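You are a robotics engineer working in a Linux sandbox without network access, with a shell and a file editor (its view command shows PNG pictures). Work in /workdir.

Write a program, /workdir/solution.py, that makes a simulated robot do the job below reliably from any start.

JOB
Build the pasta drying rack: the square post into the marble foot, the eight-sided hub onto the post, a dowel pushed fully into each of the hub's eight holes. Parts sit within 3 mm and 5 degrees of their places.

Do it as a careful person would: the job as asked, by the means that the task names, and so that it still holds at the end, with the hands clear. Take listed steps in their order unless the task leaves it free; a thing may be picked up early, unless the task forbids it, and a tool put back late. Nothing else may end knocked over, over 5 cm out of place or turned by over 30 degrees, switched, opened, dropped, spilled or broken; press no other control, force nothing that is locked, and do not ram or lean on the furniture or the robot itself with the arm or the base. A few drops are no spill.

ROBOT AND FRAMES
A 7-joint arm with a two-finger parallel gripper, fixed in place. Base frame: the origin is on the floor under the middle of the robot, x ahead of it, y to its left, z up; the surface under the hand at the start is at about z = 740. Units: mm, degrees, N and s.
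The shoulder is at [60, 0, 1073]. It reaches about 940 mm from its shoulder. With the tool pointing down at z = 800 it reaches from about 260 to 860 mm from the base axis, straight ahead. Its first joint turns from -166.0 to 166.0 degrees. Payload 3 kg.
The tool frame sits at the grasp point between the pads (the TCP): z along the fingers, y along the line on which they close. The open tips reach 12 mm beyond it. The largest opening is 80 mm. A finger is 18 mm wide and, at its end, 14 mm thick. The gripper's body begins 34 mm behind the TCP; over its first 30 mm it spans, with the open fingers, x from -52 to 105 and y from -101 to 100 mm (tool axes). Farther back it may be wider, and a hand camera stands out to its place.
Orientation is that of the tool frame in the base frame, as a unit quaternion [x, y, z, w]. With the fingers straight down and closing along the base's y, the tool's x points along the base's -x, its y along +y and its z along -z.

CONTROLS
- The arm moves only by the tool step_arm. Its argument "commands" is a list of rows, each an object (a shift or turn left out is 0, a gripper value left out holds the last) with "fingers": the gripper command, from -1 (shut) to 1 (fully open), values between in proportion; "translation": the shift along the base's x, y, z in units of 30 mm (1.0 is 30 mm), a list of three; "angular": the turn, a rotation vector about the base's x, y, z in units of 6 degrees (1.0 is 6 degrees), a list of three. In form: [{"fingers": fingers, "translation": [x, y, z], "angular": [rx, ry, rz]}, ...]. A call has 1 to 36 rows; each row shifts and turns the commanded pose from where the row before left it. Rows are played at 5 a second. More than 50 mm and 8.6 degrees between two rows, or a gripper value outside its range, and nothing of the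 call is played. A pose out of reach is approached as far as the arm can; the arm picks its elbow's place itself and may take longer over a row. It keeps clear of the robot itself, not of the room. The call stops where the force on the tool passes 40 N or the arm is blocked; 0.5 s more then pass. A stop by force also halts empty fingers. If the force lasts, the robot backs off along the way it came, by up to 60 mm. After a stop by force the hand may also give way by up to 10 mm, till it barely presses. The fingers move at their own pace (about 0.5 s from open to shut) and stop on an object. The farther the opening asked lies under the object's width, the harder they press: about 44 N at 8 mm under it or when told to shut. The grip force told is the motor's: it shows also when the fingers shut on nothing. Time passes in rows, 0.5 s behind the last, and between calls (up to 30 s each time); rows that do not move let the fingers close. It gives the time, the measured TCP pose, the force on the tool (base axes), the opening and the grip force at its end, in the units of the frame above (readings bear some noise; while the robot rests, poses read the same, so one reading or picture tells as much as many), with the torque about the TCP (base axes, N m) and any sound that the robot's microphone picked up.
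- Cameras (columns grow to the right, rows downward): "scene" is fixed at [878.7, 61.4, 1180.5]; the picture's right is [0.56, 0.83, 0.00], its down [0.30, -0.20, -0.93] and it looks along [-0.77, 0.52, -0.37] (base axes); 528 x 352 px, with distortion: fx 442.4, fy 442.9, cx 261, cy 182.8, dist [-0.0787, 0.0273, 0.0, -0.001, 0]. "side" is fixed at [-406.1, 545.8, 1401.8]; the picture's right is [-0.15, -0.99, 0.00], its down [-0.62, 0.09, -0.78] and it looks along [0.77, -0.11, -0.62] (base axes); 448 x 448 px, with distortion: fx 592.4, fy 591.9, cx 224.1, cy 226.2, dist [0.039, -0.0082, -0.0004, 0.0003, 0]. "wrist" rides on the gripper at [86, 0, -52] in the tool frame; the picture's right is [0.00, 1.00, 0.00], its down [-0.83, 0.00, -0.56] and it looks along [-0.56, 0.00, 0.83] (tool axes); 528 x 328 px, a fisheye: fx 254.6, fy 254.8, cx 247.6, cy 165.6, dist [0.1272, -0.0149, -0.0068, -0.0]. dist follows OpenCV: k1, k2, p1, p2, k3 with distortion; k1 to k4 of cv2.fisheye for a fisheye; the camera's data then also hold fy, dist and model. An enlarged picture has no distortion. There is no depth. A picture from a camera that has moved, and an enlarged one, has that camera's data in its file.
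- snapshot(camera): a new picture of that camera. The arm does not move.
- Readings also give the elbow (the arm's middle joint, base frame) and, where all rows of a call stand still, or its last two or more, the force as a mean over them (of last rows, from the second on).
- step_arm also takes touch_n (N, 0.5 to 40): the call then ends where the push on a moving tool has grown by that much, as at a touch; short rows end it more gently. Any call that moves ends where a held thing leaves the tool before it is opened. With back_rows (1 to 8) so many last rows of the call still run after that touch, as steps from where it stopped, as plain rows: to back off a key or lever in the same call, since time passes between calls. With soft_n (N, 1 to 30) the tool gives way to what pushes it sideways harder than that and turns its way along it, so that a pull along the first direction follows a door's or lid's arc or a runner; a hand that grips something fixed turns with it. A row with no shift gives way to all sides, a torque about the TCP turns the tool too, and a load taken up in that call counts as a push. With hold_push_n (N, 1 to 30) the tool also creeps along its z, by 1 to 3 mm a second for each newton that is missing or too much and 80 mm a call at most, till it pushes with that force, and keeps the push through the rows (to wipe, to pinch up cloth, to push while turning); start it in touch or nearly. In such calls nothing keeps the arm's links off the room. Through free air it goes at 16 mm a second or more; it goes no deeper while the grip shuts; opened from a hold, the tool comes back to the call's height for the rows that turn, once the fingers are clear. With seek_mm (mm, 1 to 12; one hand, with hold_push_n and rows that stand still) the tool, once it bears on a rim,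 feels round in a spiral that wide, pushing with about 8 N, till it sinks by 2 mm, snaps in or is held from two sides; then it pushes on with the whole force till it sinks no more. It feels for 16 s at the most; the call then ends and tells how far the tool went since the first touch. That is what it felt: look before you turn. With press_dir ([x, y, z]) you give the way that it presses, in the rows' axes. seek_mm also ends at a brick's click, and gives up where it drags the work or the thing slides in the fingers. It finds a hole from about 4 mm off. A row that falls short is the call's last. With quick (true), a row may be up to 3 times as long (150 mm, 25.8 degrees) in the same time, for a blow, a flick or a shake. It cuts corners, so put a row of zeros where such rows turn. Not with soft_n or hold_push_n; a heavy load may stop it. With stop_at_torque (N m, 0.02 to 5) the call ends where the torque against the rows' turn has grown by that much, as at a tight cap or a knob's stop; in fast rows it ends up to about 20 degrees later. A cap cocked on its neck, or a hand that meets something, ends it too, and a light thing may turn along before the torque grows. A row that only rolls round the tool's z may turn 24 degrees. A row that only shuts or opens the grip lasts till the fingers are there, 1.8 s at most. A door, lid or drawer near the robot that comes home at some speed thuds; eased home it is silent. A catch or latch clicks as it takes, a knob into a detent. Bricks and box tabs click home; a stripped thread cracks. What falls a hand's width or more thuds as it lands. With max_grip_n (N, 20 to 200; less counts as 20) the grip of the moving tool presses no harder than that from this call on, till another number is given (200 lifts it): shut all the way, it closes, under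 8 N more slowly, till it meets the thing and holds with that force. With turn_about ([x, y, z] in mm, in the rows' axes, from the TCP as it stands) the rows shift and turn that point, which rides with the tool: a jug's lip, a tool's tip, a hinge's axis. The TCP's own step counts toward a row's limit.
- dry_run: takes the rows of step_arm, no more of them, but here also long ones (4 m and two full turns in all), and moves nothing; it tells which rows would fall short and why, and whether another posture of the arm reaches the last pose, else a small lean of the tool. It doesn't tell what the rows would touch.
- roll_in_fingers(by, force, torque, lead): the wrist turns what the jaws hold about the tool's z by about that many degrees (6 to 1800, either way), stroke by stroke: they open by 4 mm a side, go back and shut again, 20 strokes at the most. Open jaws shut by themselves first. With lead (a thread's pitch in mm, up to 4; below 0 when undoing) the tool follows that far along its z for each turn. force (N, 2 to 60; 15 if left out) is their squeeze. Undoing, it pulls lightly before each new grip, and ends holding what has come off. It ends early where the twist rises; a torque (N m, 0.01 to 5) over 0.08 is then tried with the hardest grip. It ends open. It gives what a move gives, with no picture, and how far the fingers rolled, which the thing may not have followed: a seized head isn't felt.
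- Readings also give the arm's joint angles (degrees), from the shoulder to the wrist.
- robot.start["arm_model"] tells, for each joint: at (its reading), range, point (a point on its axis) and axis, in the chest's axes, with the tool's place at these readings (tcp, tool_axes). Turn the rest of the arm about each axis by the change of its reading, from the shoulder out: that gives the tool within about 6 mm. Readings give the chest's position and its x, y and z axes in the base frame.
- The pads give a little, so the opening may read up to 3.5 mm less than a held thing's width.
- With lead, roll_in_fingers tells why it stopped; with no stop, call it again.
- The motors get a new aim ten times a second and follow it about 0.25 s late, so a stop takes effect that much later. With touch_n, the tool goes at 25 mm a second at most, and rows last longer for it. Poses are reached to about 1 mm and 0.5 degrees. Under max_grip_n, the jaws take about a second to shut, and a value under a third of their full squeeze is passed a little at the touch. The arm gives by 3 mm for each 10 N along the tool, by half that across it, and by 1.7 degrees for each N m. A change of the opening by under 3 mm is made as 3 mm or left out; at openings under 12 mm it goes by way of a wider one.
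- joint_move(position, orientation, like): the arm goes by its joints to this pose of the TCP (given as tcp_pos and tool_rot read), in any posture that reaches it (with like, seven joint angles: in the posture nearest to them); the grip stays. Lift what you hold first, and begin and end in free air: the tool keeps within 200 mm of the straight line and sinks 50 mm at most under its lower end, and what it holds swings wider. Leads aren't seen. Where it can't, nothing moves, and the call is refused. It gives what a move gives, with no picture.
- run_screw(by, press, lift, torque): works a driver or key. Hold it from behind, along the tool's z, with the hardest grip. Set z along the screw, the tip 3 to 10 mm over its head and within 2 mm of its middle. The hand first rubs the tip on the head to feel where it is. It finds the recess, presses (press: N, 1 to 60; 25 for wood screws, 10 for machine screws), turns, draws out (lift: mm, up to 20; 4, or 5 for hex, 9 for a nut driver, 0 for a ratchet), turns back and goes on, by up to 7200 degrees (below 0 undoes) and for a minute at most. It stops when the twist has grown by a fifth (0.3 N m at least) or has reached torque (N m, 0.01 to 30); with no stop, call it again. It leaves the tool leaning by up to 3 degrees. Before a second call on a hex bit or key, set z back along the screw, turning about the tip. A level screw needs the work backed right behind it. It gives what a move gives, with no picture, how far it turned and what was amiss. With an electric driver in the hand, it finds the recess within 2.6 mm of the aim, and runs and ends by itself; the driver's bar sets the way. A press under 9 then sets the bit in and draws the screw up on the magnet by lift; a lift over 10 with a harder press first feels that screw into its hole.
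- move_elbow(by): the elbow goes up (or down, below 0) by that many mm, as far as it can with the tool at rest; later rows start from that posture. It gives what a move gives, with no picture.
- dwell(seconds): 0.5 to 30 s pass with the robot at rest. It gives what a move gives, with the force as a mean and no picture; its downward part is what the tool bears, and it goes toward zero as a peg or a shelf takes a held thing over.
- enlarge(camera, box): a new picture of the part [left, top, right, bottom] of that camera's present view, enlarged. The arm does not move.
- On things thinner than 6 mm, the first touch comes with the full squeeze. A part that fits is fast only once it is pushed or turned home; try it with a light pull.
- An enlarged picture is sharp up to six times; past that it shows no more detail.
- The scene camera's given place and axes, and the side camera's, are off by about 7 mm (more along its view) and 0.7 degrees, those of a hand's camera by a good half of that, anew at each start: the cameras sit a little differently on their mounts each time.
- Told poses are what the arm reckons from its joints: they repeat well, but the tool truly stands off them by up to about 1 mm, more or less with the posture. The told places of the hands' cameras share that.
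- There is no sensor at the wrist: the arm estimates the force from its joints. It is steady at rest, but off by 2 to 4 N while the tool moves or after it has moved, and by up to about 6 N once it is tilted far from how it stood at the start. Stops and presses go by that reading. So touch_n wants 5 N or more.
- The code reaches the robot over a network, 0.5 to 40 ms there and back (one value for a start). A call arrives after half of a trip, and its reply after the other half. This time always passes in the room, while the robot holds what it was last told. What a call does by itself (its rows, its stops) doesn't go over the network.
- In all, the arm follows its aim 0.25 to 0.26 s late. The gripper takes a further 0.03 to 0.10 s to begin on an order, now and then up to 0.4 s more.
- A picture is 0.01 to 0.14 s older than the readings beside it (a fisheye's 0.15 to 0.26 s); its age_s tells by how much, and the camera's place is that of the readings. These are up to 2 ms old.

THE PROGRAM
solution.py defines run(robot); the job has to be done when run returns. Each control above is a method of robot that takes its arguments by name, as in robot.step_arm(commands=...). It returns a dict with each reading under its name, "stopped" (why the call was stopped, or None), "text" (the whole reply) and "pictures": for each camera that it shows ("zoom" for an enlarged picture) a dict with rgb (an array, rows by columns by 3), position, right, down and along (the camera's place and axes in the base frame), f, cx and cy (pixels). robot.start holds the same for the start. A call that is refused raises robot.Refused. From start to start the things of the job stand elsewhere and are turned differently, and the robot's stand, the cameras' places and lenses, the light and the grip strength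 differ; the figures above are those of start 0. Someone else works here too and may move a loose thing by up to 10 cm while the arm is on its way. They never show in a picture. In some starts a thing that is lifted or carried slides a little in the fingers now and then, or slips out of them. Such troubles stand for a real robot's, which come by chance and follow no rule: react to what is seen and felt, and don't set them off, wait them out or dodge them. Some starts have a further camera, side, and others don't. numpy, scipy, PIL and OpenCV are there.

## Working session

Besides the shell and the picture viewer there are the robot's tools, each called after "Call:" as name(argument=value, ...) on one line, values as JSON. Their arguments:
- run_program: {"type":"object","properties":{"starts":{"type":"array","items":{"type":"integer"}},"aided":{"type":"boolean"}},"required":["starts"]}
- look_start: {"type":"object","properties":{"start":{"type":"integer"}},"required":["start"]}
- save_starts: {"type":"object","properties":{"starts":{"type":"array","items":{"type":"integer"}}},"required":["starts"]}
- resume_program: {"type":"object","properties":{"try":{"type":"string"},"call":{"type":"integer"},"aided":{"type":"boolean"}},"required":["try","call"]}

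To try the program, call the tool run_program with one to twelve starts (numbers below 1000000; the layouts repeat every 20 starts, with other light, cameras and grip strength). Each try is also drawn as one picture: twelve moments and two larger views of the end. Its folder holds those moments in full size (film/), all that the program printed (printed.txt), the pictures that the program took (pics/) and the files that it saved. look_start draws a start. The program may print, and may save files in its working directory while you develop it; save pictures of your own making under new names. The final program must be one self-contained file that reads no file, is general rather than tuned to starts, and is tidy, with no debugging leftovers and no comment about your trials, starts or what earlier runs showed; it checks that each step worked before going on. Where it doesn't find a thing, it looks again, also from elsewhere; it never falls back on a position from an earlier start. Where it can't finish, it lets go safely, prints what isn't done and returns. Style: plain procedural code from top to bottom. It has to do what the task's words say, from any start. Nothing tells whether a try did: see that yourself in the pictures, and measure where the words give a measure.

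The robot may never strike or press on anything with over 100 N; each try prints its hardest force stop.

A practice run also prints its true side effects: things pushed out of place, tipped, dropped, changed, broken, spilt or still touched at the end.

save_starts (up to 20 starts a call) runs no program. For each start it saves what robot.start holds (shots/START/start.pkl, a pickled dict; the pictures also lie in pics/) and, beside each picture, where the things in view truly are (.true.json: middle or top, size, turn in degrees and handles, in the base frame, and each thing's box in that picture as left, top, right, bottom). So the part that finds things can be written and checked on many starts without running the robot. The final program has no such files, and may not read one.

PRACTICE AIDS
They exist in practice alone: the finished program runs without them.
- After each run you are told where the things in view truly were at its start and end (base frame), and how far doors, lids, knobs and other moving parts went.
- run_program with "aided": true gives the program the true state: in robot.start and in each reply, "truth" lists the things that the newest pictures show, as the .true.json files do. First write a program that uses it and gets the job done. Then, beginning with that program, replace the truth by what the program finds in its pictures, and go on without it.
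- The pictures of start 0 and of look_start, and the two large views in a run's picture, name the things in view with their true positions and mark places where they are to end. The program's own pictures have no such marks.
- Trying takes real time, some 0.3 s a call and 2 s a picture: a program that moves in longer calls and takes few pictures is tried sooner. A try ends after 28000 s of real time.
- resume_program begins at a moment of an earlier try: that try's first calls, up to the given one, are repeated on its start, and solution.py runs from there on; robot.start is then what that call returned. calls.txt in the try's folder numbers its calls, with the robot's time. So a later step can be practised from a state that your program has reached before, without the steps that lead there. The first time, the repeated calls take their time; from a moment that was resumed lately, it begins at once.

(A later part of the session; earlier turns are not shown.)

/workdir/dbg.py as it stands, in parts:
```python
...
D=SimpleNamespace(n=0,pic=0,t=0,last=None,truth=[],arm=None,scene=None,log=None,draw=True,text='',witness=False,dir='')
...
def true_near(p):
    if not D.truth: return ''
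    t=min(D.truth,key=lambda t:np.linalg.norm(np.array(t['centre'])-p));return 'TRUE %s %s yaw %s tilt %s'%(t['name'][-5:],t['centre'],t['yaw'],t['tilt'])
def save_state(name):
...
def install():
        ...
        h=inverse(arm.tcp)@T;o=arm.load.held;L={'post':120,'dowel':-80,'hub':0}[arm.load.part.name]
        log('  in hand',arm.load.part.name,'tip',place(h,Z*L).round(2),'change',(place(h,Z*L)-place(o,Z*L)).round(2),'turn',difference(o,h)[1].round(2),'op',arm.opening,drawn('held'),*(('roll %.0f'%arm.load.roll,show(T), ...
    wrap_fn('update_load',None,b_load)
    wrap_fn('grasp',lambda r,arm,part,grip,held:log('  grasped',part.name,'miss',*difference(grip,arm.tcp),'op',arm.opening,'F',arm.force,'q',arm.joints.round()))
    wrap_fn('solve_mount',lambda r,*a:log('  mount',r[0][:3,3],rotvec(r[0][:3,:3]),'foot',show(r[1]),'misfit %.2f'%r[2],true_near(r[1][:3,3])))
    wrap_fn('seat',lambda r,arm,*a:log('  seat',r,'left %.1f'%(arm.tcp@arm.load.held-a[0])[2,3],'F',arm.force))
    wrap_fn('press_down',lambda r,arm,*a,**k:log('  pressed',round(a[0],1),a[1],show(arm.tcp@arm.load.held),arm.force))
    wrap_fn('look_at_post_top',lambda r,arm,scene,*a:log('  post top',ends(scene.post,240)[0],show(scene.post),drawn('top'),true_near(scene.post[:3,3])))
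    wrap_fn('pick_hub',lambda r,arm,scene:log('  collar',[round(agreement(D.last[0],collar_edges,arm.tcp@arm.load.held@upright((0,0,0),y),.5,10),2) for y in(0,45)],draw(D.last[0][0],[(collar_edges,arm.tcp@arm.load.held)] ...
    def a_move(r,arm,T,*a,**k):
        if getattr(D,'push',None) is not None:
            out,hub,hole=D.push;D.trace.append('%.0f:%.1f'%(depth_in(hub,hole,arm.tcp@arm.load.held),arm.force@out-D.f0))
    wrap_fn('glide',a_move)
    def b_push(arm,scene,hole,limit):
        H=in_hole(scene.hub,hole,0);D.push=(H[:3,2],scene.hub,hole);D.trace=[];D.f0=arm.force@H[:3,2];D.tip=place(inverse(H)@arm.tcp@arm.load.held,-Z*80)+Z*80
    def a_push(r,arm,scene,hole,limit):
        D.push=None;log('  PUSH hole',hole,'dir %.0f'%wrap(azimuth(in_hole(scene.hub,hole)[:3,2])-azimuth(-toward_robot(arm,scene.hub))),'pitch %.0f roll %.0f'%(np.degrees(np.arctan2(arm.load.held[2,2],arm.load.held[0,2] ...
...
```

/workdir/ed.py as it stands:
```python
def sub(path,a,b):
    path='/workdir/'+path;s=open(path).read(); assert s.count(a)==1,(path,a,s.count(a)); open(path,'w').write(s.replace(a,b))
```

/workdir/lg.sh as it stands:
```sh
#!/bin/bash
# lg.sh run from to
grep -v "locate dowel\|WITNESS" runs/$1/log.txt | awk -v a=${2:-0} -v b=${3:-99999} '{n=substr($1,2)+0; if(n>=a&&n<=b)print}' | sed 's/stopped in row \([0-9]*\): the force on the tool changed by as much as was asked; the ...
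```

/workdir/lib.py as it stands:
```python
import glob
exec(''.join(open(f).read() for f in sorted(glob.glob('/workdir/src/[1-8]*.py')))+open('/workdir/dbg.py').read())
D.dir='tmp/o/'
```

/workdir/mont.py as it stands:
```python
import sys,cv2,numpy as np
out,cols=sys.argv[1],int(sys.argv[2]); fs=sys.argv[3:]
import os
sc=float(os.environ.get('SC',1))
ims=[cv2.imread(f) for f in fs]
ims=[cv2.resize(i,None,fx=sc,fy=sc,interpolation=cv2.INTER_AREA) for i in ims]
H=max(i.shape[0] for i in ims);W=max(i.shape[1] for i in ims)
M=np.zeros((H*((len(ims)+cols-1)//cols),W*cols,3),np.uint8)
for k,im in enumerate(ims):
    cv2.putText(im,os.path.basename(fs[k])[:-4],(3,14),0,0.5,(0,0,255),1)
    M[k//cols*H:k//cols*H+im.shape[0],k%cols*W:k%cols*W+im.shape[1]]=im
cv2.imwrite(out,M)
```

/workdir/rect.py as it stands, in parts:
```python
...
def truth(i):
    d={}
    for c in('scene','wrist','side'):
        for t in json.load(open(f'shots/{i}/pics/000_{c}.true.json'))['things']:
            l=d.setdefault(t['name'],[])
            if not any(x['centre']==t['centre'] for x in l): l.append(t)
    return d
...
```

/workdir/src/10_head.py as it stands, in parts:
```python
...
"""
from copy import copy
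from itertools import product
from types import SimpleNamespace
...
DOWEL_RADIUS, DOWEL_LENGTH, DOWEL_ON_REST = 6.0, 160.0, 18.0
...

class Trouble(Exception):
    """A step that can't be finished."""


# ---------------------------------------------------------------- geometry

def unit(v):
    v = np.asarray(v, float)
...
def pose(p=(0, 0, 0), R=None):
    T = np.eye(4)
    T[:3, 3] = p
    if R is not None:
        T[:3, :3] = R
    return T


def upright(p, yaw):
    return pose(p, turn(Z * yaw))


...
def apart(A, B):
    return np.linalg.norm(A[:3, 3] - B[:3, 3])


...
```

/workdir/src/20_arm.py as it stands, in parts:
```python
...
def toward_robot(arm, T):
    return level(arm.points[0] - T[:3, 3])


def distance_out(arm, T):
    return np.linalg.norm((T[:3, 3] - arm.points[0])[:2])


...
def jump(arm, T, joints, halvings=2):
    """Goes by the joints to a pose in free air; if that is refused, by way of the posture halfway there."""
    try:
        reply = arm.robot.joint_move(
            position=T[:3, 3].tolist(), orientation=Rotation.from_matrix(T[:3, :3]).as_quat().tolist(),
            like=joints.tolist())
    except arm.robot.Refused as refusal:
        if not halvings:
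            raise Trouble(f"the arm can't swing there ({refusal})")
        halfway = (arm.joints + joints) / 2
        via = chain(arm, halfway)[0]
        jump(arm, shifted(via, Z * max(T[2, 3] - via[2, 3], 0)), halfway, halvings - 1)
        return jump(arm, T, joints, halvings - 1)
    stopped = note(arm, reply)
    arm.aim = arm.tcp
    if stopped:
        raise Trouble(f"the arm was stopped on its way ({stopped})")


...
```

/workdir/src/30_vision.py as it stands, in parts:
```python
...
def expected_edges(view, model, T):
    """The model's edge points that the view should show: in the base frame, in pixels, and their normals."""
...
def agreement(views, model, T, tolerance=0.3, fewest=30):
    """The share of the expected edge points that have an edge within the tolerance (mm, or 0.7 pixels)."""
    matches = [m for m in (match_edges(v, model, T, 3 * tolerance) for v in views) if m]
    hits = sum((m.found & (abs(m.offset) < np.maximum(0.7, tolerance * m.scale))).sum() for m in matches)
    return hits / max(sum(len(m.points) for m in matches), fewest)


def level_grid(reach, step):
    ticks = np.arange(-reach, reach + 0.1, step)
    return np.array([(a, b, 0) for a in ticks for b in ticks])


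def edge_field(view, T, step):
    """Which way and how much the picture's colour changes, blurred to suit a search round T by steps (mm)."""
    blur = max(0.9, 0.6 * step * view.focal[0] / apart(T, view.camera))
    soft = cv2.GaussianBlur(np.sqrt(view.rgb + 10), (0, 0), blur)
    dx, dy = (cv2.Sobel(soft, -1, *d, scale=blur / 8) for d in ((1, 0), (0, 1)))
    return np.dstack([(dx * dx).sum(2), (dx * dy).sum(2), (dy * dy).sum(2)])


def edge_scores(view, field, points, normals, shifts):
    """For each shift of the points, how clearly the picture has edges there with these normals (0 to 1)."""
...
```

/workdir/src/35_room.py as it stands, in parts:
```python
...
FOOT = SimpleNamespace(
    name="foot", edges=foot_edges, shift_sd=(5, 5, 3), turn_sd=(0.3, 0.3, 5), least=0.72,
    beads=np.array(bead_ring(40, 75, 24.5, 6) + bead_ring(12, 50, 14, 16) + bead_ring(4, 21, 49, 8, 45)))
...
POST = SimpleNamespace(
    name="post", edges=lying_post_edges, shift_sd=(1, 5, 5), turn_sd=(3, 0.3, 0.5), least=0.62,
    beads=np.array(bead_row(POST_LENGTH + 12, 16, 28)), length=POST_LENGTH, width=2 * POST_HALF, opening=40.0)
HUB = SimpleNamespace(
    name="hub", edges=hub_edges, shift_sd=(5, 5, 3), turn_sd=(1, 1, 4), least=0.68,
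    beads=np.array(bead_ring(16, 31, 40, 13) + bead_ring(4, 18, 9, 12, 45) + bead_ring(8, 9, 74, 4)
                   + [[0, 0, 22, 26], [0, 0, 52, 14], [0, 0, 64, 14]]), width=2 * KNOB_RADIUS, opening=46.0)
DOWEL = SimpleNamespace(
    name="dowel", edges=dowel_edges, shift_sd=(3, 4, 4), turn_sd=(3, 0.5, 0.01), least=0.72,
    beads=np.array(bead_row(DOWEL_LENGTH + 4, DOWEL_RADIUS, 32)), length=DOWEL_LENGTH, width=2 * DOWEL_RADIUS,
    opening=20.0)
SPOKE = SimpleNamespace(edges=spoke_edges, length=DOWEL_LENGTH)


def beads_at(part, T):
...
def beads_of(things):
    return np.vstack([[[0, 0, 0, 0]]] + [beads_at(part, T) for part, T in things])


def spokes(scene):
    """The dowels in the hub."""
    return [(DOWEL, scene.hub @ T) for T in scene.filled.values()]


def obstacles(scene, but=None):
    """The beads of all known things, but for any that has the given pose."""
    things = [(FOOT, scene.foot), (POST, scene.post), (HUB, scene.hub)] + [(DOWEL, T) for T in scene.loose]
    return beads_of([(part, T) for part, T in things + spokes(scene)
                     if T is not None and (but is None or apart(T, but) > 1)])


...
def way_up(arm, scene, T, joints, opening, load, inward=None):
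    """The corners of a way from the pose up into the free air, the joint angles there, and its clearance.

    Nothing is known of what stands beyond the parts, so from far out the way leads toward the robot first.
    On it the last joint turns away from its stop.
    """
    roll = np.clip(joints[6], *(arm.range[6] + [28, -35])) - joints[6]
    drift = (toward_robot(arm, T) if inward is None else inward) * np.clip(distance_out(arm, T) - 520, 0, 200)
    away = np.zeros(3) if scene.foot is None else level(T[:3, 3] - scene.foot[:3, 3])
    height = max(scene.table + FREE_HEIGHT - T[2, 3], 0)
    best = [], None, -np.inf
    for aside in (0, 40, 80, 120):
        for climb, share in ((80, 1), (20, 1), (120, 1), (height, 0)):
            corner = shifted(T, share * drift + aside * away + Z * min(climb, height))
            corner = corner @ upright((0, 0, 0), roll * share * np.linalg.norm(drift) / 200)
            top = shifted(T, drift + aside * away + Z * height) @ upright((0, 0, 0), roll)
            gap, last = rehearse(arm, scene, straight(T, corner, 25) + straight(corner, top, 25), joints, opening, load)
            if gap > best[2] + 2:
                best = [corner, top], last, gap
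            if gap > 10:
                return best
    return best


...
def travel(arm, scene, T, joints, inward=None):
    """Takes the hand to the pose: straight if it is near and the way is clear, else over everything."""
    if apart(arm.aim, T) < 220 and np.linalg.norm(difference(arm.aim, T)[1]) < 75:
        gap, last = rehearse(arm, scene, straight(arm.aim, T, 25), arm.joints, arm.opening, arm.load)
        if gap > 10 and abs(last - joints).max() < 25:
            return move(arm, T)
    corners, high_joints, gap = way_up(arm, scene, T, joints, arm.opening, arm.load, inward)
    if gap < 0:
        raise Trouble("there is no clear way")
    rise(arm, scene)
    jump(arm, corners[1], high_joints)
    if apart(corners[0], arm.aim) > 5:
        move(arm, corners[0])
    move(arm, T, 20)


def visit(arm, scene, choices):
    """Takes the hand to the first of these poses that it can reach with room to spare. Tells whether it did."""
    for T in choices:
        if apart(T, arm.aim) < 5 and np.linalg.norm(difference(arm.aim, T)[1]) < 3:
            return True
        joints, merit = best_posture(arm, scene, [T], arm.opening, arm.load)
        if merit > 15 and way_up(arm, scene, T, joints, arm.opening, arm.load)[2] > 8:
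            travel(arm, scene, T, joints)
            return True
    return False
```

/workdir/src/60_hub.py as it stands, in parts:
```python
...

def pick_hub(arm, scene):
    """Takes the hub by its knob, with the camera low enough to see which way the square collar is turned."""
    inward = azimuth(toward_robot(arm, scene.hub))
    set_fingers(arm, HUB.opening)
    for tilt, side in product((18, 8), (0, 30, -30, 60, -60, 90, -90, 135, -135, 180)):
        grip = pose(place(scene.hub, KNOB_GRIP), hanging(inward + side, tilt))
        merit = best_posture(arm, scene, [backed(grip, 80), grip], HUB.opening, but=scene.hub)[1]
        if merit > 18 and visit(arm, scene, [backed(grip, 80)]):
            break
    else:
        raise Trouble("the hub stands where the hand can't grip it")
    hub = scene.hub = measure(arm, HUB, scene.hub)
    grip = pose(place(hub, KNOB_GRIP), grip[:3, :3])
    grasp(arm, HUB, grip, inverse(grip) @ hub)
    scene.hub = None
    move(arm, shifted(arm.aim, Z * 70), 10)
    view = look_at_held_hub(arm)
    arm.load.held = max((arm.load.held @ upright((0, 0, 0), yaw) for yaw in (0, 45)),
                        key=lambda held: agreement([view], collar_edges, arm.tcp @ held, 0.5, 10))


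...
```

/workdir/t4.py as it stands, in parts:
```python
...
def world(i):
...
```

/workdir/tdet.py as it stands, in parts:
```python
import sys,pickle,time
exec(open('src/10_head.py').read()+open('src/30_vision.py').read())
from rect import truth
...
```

View /workdir/tmp/m.jpg

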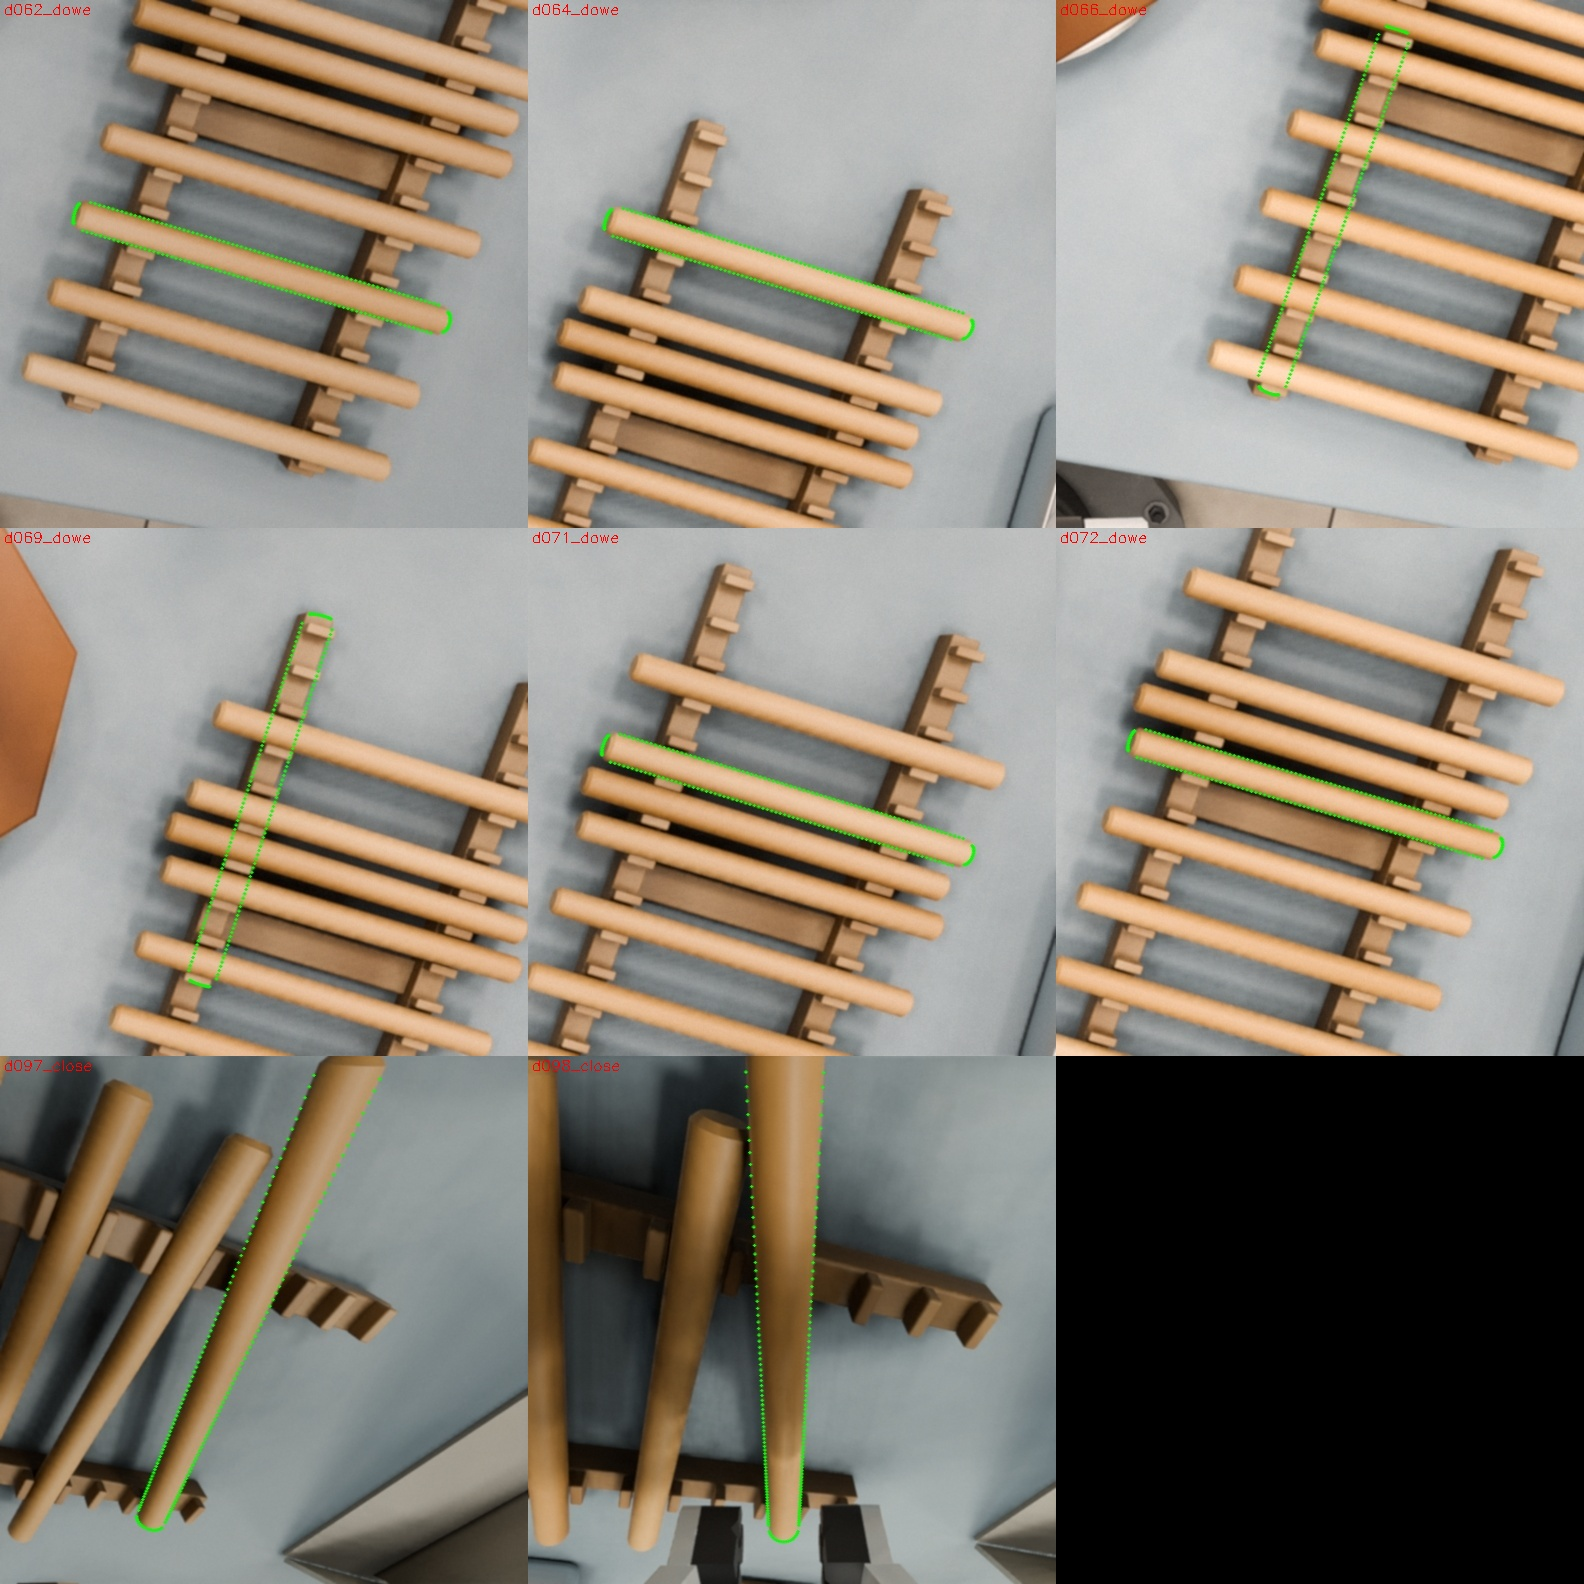

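```bash
cd /workdir; cat t4.py | head -40; python3 - <<'E'
import json,glob,numpy as np
for i in range(20):
    ts={}
    L=[]
    for f in glob.glob(f'shots/{i}/pics/*.true.json'):
        d=json.load(open(f)); d=d if isinstance(d,list) else d.get('things',d)
        for t in d:
            k=(t['name'],tuple(t['centre']))
            ts[k]=t
    if i==0:
        for t in ts.values(): print({k:v for k,v in t.items() if k!='box'})
E
```

```text
from lib import *
from rect import truth
import time,sys
U=np.array([1,1,0])/2**.5;V=np.array([-1,1,0])/2**.5
pans={4:(590,-230),8:(490,-285),9:(638,-235),10:(540,-235),14:(590,-185),18:(635,-188),19:(637,-280)}
def world(i):
    st=pickle.load(open(f'shots/{i}/start.pkl','rb'));arm=connect(SimpleNamespace(start=st));t=truth(i)
    if 'whey pan' in t: o=np.array(t['whey pan'][0]['centre']);pu,pv=o@U,o@V
    else: pu,pv=pans[i]
    f,p,h=(t[n][0] for n in('marble foot','square post','eight-sided hub'))
    scene=SimpleNamespace(table=740.,foot=upright(f['centre'][:2]+[740],f['yaw']),hub=upright(h['centre'][:2]+[740],h['yaw']),post=pose(p['centre'],axes(heading(p['yaw']),Z)),loose=[pose(d['centre'],axes(heading(d['yaw']+90),Z)) for d in t['dowel']],filled=[])
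    card=[[u,139+.571*(z-740),z] for u in range(263,480,12) for z in range(740,1002,9)]+[[345,v,z] for z in range(740,940,10) for v in np.arange(139+.571*(z-740),315-.3*(z-740),10)]+[[172,-15,z] for z in range(740,966,8)]
    card=np.array([np.r_[(pu+u)*U+(pv+v)*V+Z*z,1] for u,v,z in card])
    return arm,scene,card,pu,pv
def cardgap(arm,scene,card,path,joints,op,load=None):
    g=1e9
    for T in path:
        joints=solve(arm,T,joints)
        if joints is None: return -999
        g=min(g,hand_clearance(T,op,load,card,0),arm_clearance(arm,joints,card,0))
    return round(g)
if __name__=='__main__':
  for i in range(20):
    arm,scene,card,pu,pv=world(i);t0=time.time()
    try: grip,joints,held,inward=plan_post_grip(arm,scene)
    except Trouble as e: print(i,e);continue
    H=backed(grip,80)
    corners,_,gap=way_up(arm,scene,H,joints,36,None,inward)
    g1=cardgap(arm,scene,card,straight(grip,H,20)+straight(H,corners[0],20)+straight(*corners,20),joints,36)
    post=scene.post;scene.post=None;load=SimpleNamespace(part=POST,held=held)
    L=shifted(grip,Z*70);c2,_,gap2=way_up(arm,scene,L,joints,24,load,inward)
    g2=cardgap(arm,scene,card,straight(grip,L,20)+straight(L,c2[0],20)+straight(*c2,20),joints,24,load)
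    k,q=plan_standing(arm,scene,held);low=in_socket(scene.foot,k,49)@inverse(held)
    print(i,'lean %.0f tilt %.0f len %.0f depth %.1f'%(np.degrees(np.arcsin(abs(grip[2,1])))/1,np.degrees(np.arcsin(held[2,2])),120-inverse(held)[2,3],place(held,Z*inverse(held)[2,3])[2]),'tail v%+d'%np.sign(grip[:3,0]@V),'v %.0f'%(grip[:3,3]@V-pv),'stretch %.0f'%stretch_left(arm,grip),'gaps %.0f %.0f card'%(gap,gap2),g1,g2,'stand',q.round(),'dir %.0f'%wrap(azimuth(low[:3,2])-azimuth(-toward_robot(arm,low))),cardgap(arm,scene,card,[shifted(low,Z*z) for z in range(0,300,30)],q,24),'%.1fs'%(time.time()-t0))
{'name': 'marble foot', 'centre': [235.0, 616.0, 767.0], 'size': [160.0, 160.0, 55.0], 'yaw': -130.0, 'tilt': 0, 'foot_top_z': [740.0, 795.0]}
{'name': 'square post', 'centre': [430.0, 653.0, 752.0], 'size': [24.0, 24.0, 240.0], 'yaw': -49.0, 'tilt': 90, 'foot_top_z': [740.0, 764.0]}
{'name': 'eight-sided hub', 'centre': [97.0, 537.0, 779.0], 'size': [80.0, 80.0, 78.0], 'yaw': 43.0, 'tilt': 0, 'foot_top_z': [740.0, 818.0]}
{'name': 'dowel', 'centre': [259.0, 375.0, 758.0], 'size': [12.0, 12.0, 160.0], 'yaw': 38.0, 'tilt': 90, 'foot_top_z': [751.0, 765.0]}
{'name': 'dowel', 'centre': [286.0, 395.0, 758.0], 'size': [12.0, 12.0, 160.0], 'yaw': 38.0, 'tilt': 90, 'foot_top_z': [751.0, 765.0]}
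{'name': 'dowel', 'centre': [313.0, 416.0, 758.0], 'size': [12.0, 12.0, 160.0], 'yaw': 38.0, 'tilt': 90, 'foot_top_z': [751.0, 765.0]}
{'name': 'dowel', 'centre': [340.0, 437.0, 758.0], 'size': [12.0, 12.0, 160.0], 'yaw': 38.0, 'tilt': 90, 'foot_top_z': [751.0, 765.0]}
{'name': 'dowel', 'centre': [367.0, 458.0, 758.0], 'size': [12.0, 12.0, 160.0], 'yaw': 38.0, 'tilt': 90, 'foot_top_z': [751.0, 765.0]}
{'name': 'dowel', 'centre': [394.0, 479.0, 758.0], 'size': [12.0, 12.0, 160.0], 'yaw': 38.0, 'tilt': 90, 'foot_top_z': [751.0, 765.0]}
{'name': 'dowel', 'centre': [421.0, 499.0, 758.0], 'size': [12.0, 12.0, 160.0], 'yaw': 38.0, 'tilt': 90, 'foot_top_z': [751.0, 765.0]}
{'name': 'dowel', 'centre': [448.0, 520.0, 758.0], 'size': [12.0, 12.0, 160.0], 'yaw': 38.0, 'tilt': 90, 'foot_top_z': [751.0, 765.0]}
{'name': 'dowel rest', 'centre': [354.0, 448.0, 749.0], 'size': [112.0, 270.0, 19.0], 'yaw': -52.0, 'tilt': 0, 'foot_top_z': [740.0, 759.0]}
{'name': 'whey pan', 'centre': [474.0, 290.0, 751.0], 'size': [140.0, 120.0, 22.0], 'yaw': 45.0, 'tilt': 0, 'foot_top_z': [740.0, 762.0]}
```

```bash
cd /workdir; cat > t20.py <<'E'
from t4 import *
for i in range(20):
    arm,scene,card,pu,pv=world(i);t=truth(i)
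    uv=lambda p:'(%4.0f,%4.0f)'%(np.array(p)@U-pu,np.array(p)@V-pv)
    d=sorted(scene.loose,key=lambda T:T[:3,3]@U)
    print(i,'sh',uv(arm.points[0]),'foot',uv(scene.foot[:3,3]),'hub',uv(scene.hub[:3,3]),'post',uv(scene.post[:3,3]),'dow',uv(d[0][:3,3]),uv(d[-1][:3,3]),'r: foot %.0f hub %.0f dow %.0f..%.0f'%tuple(distance_out(arm,T) for T in (scene.foot,scene.hub,d[0],d[-1])),[ (k,uv(v[0]['centre']),v[0]['size']) for k,v in t.items() if k not in('marble foot','square post','eight-sided hub','dowel','dowel rest','whey pan')] if i<2 else '')
E
python3 t20.py
```

```text
0 sh (-498,  88) foot (  62, 400) hub ( -92, 441) post ( 226, 288) dow ( -92, 212) ( 144, 181) r: foot 641 hub 539 dow 425..649 []
1 sh (-597, 288) foot (  91, 417) hub ( -76, 470) post ( 225, 385) dow (-100, 216) ( 137, 190) r: foot 700 hub 553 dow 503..741 [('curd mould', '( -49,-150)', [86.0, 86.0, 66.0]), ('follower disc', '(  70,-149)', [78.0, 78.0, 28.0])]
2 sh (-547,  88) foot (  67, 395) hub ( -99, 475) post ( 204, 384) dow (-129, 185) ( 109, 185) r: foot 687 hub 592 dow 430..664 
3 sh (-548, 137) foot (  37, 439) hub (-115, 352) post ( 204, 375) dow (-123, 202) ( 115, 213) r: foot 658 hub 483 dow 430..667 
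4 sh (-548, 187) foot (  48, 439) hub (-117, 347) post ( 179, 291) dow (-123, 173) ( 115, 174) r: foot 647 hub 459 dow 425..663 
5 sh (-547, 137) foot (  46, 435) hub (-102, 318) post ( 211, 400) dow ( -89, 156) ( 148, 173) r: foot 664 hub 481 dow 458..696 
6 sh (-548, 238) foot (  54, 401) hub (-110, 453) post ( 228, 332) dow (-126, 187) ( 112, 195) r: foot 624 hub 487 dow 425..661 
7 sh (-547, 137) foot (  77, 395) hub ( -83, 394) post ( 212, 304) dow (-113, 215) ( 122, 182) r: foot 676 hub 531 dow 441..671 
8 sh (-448, 242) foot (  87, 404) hub ( -98, 462) post ( 214, 320) dow ( -92, 188) ( 146, 181) r: foot 559 hub 414 dow 360..597 
9 sh (-596, 193) foot (  83, 418) hub ( -79, 490) post ( 236, 358) dow ( -96, 227) ( 141, 241) r: foot 715 hub 597 dow 500..738 
10 sh (-498, 193) foot (  77, 415) hub ( -83, 416) post ( 219, 390) dow (-109, 237) ( 128, 215) r: foot 616 hub 471 dow 391..625 
11 sh (-448,  87) foot (  47, 403) hub (-109, 372) post ( 231, 356) dow ( -89, 158) ( 148, 170) r: foot 587 hub 443 dow 366..602 
12 sh (-547,  88) foot (  65, 416) hub (-104, 363) post ( 204, 397) dow (-115, 211) ( 120, 177) r: foot 695 hub 522 dow 449..673 
13 sh (-598, 187) foot (  88, 409) hub ( -97, 455) post ( 228, 369) dow (-117, 210) ( 120, 187) r: foot 720 hub 568 dow 482..718 
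14 sh (-548, 143) foot (  76, 418) hub ( -80, 406) post ( 221, 340) dow ( -87, 171) ( 149, 206) r: foot 682 hub 537 dow 462..699 
15 sh (-598, 138) foot (  78, 417) hub ( -89, 417) post ( 229, 392) dow ( -91, 186) ( 147, 185) r: foot 731 hub 580 dow 509..746 
16 sh (-498, 137) foot (  62, 416) hub (-112, 372) post ( 220, 323) dow (-115, 160) ( 121, 193) r: foot 625 hub 452 dow 384..621 
17 sh (-548, 188) foot (  28, 396) hub (-121, 469) post ( 218, 344) dow ( -83, 188) ( 154, 175) r: foot 613 hub 511 dow 465..702 
18 sh (-593, 146) foot (  95, 419) hub ( -77, 353) post ( 216, 350) dow ( -85, 192) ( 151, 225) r: foot 740 hub 556 dow 510..748 
19 sh (-595, 238) foot (  86, 419) hub ( -89, 390) post ( 226, 325) dow (-114, 226) ( 125, 213) r: foot 704 hub 528 dow 481..720 
```

View /workdir/runs/023_start21/pics/175_wrist.png

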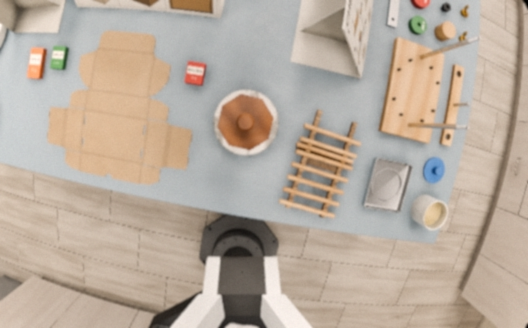

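```bash
cd /workdir; W=230 ./lg.sh 023_start17 345 400; grep -h "locate foot with the post \[" runs/023*/log.txt runs/019*/log.txt | sed 's/.* q //' | cut -c1-4 | sort | tr '\n' ' '
```

```text
[345 424s]    STOPPED step_arm {'touch_n': 12} row 6 touch F [0.9, -1.5, 0.2] tcp [370.7, 589.2, 1054.6]
[346 425s]   pressed 6.7 3 [369.8 589.1 987.3] z[-0.002, -0.005, 1.0] x-52.7 [ 1.  -0.9  5.9]
[347 426s]   pressed 6.7 3 [369.7 588.7 987.4] z[-0.0, 0.001, 1.0] x-53.9 [ 1.3 -0.4  6.2]
[348 427s]   pressed 6.7 3 [370.4 588.8 987.4] z[0.002, -0.002, 1.0] x-52.8 [-0.5  0.6  6.1]
[349 428s]   pressed 6.7 3 [370.6 588.3 987.4] z[-0.002, -0.0, 1.0] x-51.2 [1.2 0.3 6.1]
[350 430s]   pressed 6.7 3 [370.8 588.8 987.5] z[-0.002, 0.004, 1.0] x-49.8 [-0.1 -0.8  3.7]
[351 431s]   pressed 6.7 3 [370.1 588.8 987.5] z[-0.001, -0.001, 1.0] x-47.7 [1.5 0.  5.3]
[352 433s]   seat False left 39.3 F [ 1.85  0.08 -1.31]
[353 435s] !! TROUBLE the hub didn't go onto the post ['_run_module_as_main', '_run_code', 'build', 'mount_hub'] q 0.80 d068
[353 435s] == survey cpu 12
[355 443s]    jump [ 300.  461. 1157.] like [  62.  -20.   -0.  135.    0.   40. -180.] got [  64.  -20.   -2.  135.   -1.   40. -179.]
[358 445s]   locate foot with the post [267.4 606.8 740.3] z[0.001, 0.004, 1.0] x74.6 moved [-2.8 -0.3 -0.1] q 0.67 d069 TRUE  foot [367.0, 592.0, 767.0] yaw -51.0 tilt 0
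[358 445s] == mount_hub cpu 13
[360 451s]    jump [ 178.  506. 1141.] like [ 74. -15.   0. 130.  14.  51. -42.] got [ 74. -15.  -0. 130.  14.  51. -42.]
[364 455s] !! TROUBLE the post isn't where it was ['build', 'mount_hub', 'look_at_post_top'] q 0.10 d070 d071
[364 455s] == survey cpu 13
[366 461s]    jump [ 228.  492. 1157.] like [  71.  -20.   -0.  135.    0.   40. -180.] got [  72.  -20.   -1.  135.   -0.   40. -180.]
0.65 0.67 0.68 0.71 0.72 0.72 0.74 0.76 0.77 0.77 0.77 0.77 0.78 0.78 0.79 0.80 0.80 0.81 0.81 0.82 0.83 0.83 0.84 0.85 0.85 0.85 0.88 0.88 0.88 0.88 0.90 0.90 0.91 0.94 0.94 0.96 
```

```bash
cd /workdir; ls runs/023_start17/pics | sort -n | tail -8; SC=1 python3 mont.py tmp/m.jpg 2 runs/023_start17/d069*.jpg runs/023_start17/pics/$(ls runs/023_start17/pics | grep wrist.png | sort -n | tail -2 | head -1)
```

```text
405_zoom.json
405_zoom.png
408_zoom.json
408_zoom.png
412_wrist.json
412_wrist.png
413_zoom.json
413_zoom.png
```

View /workdir/tmp/m.jpg

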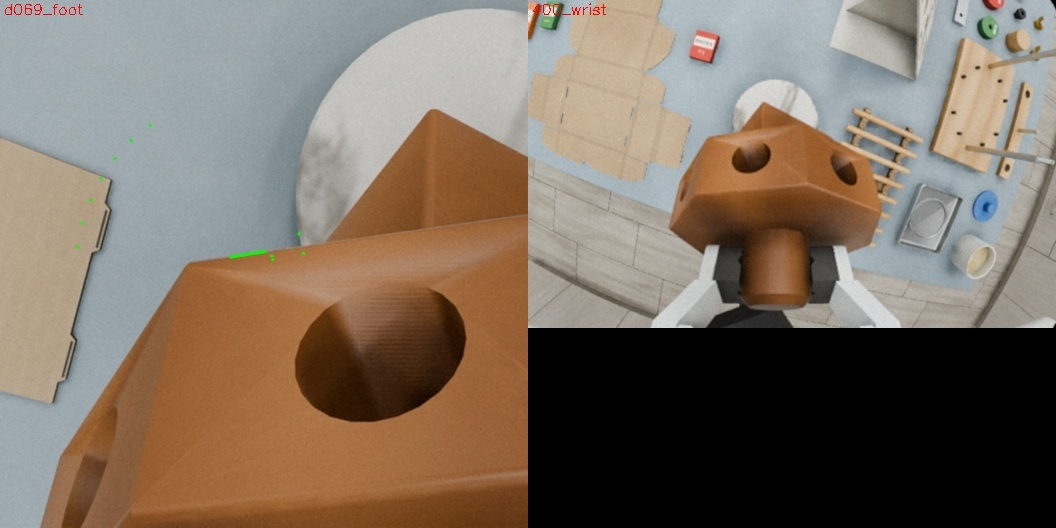

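```bash
cd /workdir; cp -r src old/src_023; cat > /tmp/e1.py <<'E'
from ed import sub
sub('src/10_head.py','''class Trouble(Exception):
    """A step that can't be finished."""
''','''class Trouble(Exception):
    """A step that can't be finished."""


class NoWay(Trouble):
    """A place that the arm can't get to."""
''')
sub('src/20_arm.py','''raise Trouble(f"the arm can't swing there ({refusal})")''','''raise NoWay(f"the arm can't swing there ({refusal})")''')
sub('src/35_room.py','''raise Trouble("there is no clear way")''','''raise NoWay("there is no clear way")''')
sub('src/35_room.py','''            travel(arm, scene, T, joints)
            return True
    return False''','''            with suppress(NoWay):
                travel(arm, scene, T, joints)
                return True
    return False''')
sub('src/10_head.py','from copy import copy\n','from contextlib import suppress\nfrom copy import copy\n')
sub('src/35_room.py','''    Nothing is known of what stands beyond the parts, so from far out the way leads toward the robot first.
    On it the last joint turns away from its stop.
    """
    roll = np.clip(joints[6], *(arm.range[6] + [28, -35])) - joints[6]
    drift = (toward_robot(arm, T) if inward is None else inward) * np.clip(distance_out(arm, T) - 520, 0, 200)
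''','''    Nothing is known of what stands beyond the parts, so from far out the way leads toward the robot first.
    The hub and the dowels go straight up instead, and keep away from the table's edge. On the way the last
    joint turns away from its stop.
    """
    small = load is not None and load.part is not POST
    roll = np.clip(joints[6], *(arm.range[6] + [28, -35])) - joints[6]
    drift = np.clip(distance_out(arm, T) - (620 if small else 520), 0, 200)
    drift = drift * (toward_robot(arm, T) if inward is None else inward)
''')
sub('src/35_room.py','''in ((80, 1), (20, 1), (120, 1), (height, 0)):''','''in ((100, 0),) * small + ((80, 1), (20, 1), (120, 1), (height, 0)):''')
sub('src/35_room.py','''    """The beads of all known things, but for any that has the given pose."""
    things = [(FOOT, scene.foot), (POST, scene.post), (HUB, scene.hub)] + [(DOWEL, T) for T in scene.loose]
    return beads_of([(part, T) for part, T in things + spokes(scene)
                     if T is not None and (but is None or apart(T, but) > 1)])''','''    """The beads of all that was seen or felt, but for the thing that has the given pose."""
    things = [(FOOT, scene.foot), (POST, scene.post), (HUB, scene.hub)] + [(DOWEL, T) for T in scene.loose]
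    return beads_of([(part, T) for part, T in things + spokes(scene) + [(BUMP, T) for T in scene.bumps]
                     if T is not None and (but is None or apart(T, but) > 1)])''')
sub('src/35_room.py','''SPOKE = SimpleNamespace(edges=spoke_edges, length=DOWEL_LENGTH)
''','''SPOKE = SimpleNamespace(edges=spoke_edges, length=DOWEL_LENGTH)
BUMP = SimpleNamespace(beads=np.array([[0, 0, 0, 4.0]]))
''')
# collar
sub('src/60_hub.py','''    arm.load.held = max((arm.load.held @ upright((0, 0, 0), yaw) for yaw in (0, 45)),
                        key=lambda held: agreement([view], collar_edges, arm.tcp @ held, 0.5, 10))
''','''    arm.load.held = max((arm.load.held @ upright((0, 0, 0), yaw) for yaw in (0, 45)),
                        key=lambda held: collar_score(view, arm.tcp @ held))
''')
sub('src/60_hub.py','''def pick_hub(arm, scene):''','''def collar_score(view, hub):
    points, _, normals = expected_edges(view, collar_edges, hub)
    return edge_scores(view, edge_field(view, hub, 1.0), points, normals, level_grid(1.5, 0.5)).max()


def pick_hub(arm, scene):''')
sub('dbg.py',"[round(agreement(D.last[0],collar_edges,arm.tcp@arm.load.held@upright((0,0,0),y),.5,10),2) for y in(0,45)]","[float(round(collar_score(D.last[0][0],arm.tcp@arm.load.held@upright((0,0,0),y)),2)) for y in(0,45)]")
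sub('dbg.py',"t['yaw'],t['tilt'])","t.get('yaw'),t.get('tilt'))")
E
python3 /tmp/e1.py; cat ed.py
```

```text
def sub(path,a,b):
    path='/workdir/'+path;s=open(path).read(); assert s.count(a)==1,(path,a,s.count(a)); open(path,'w').write(s.replace(a,b))
```

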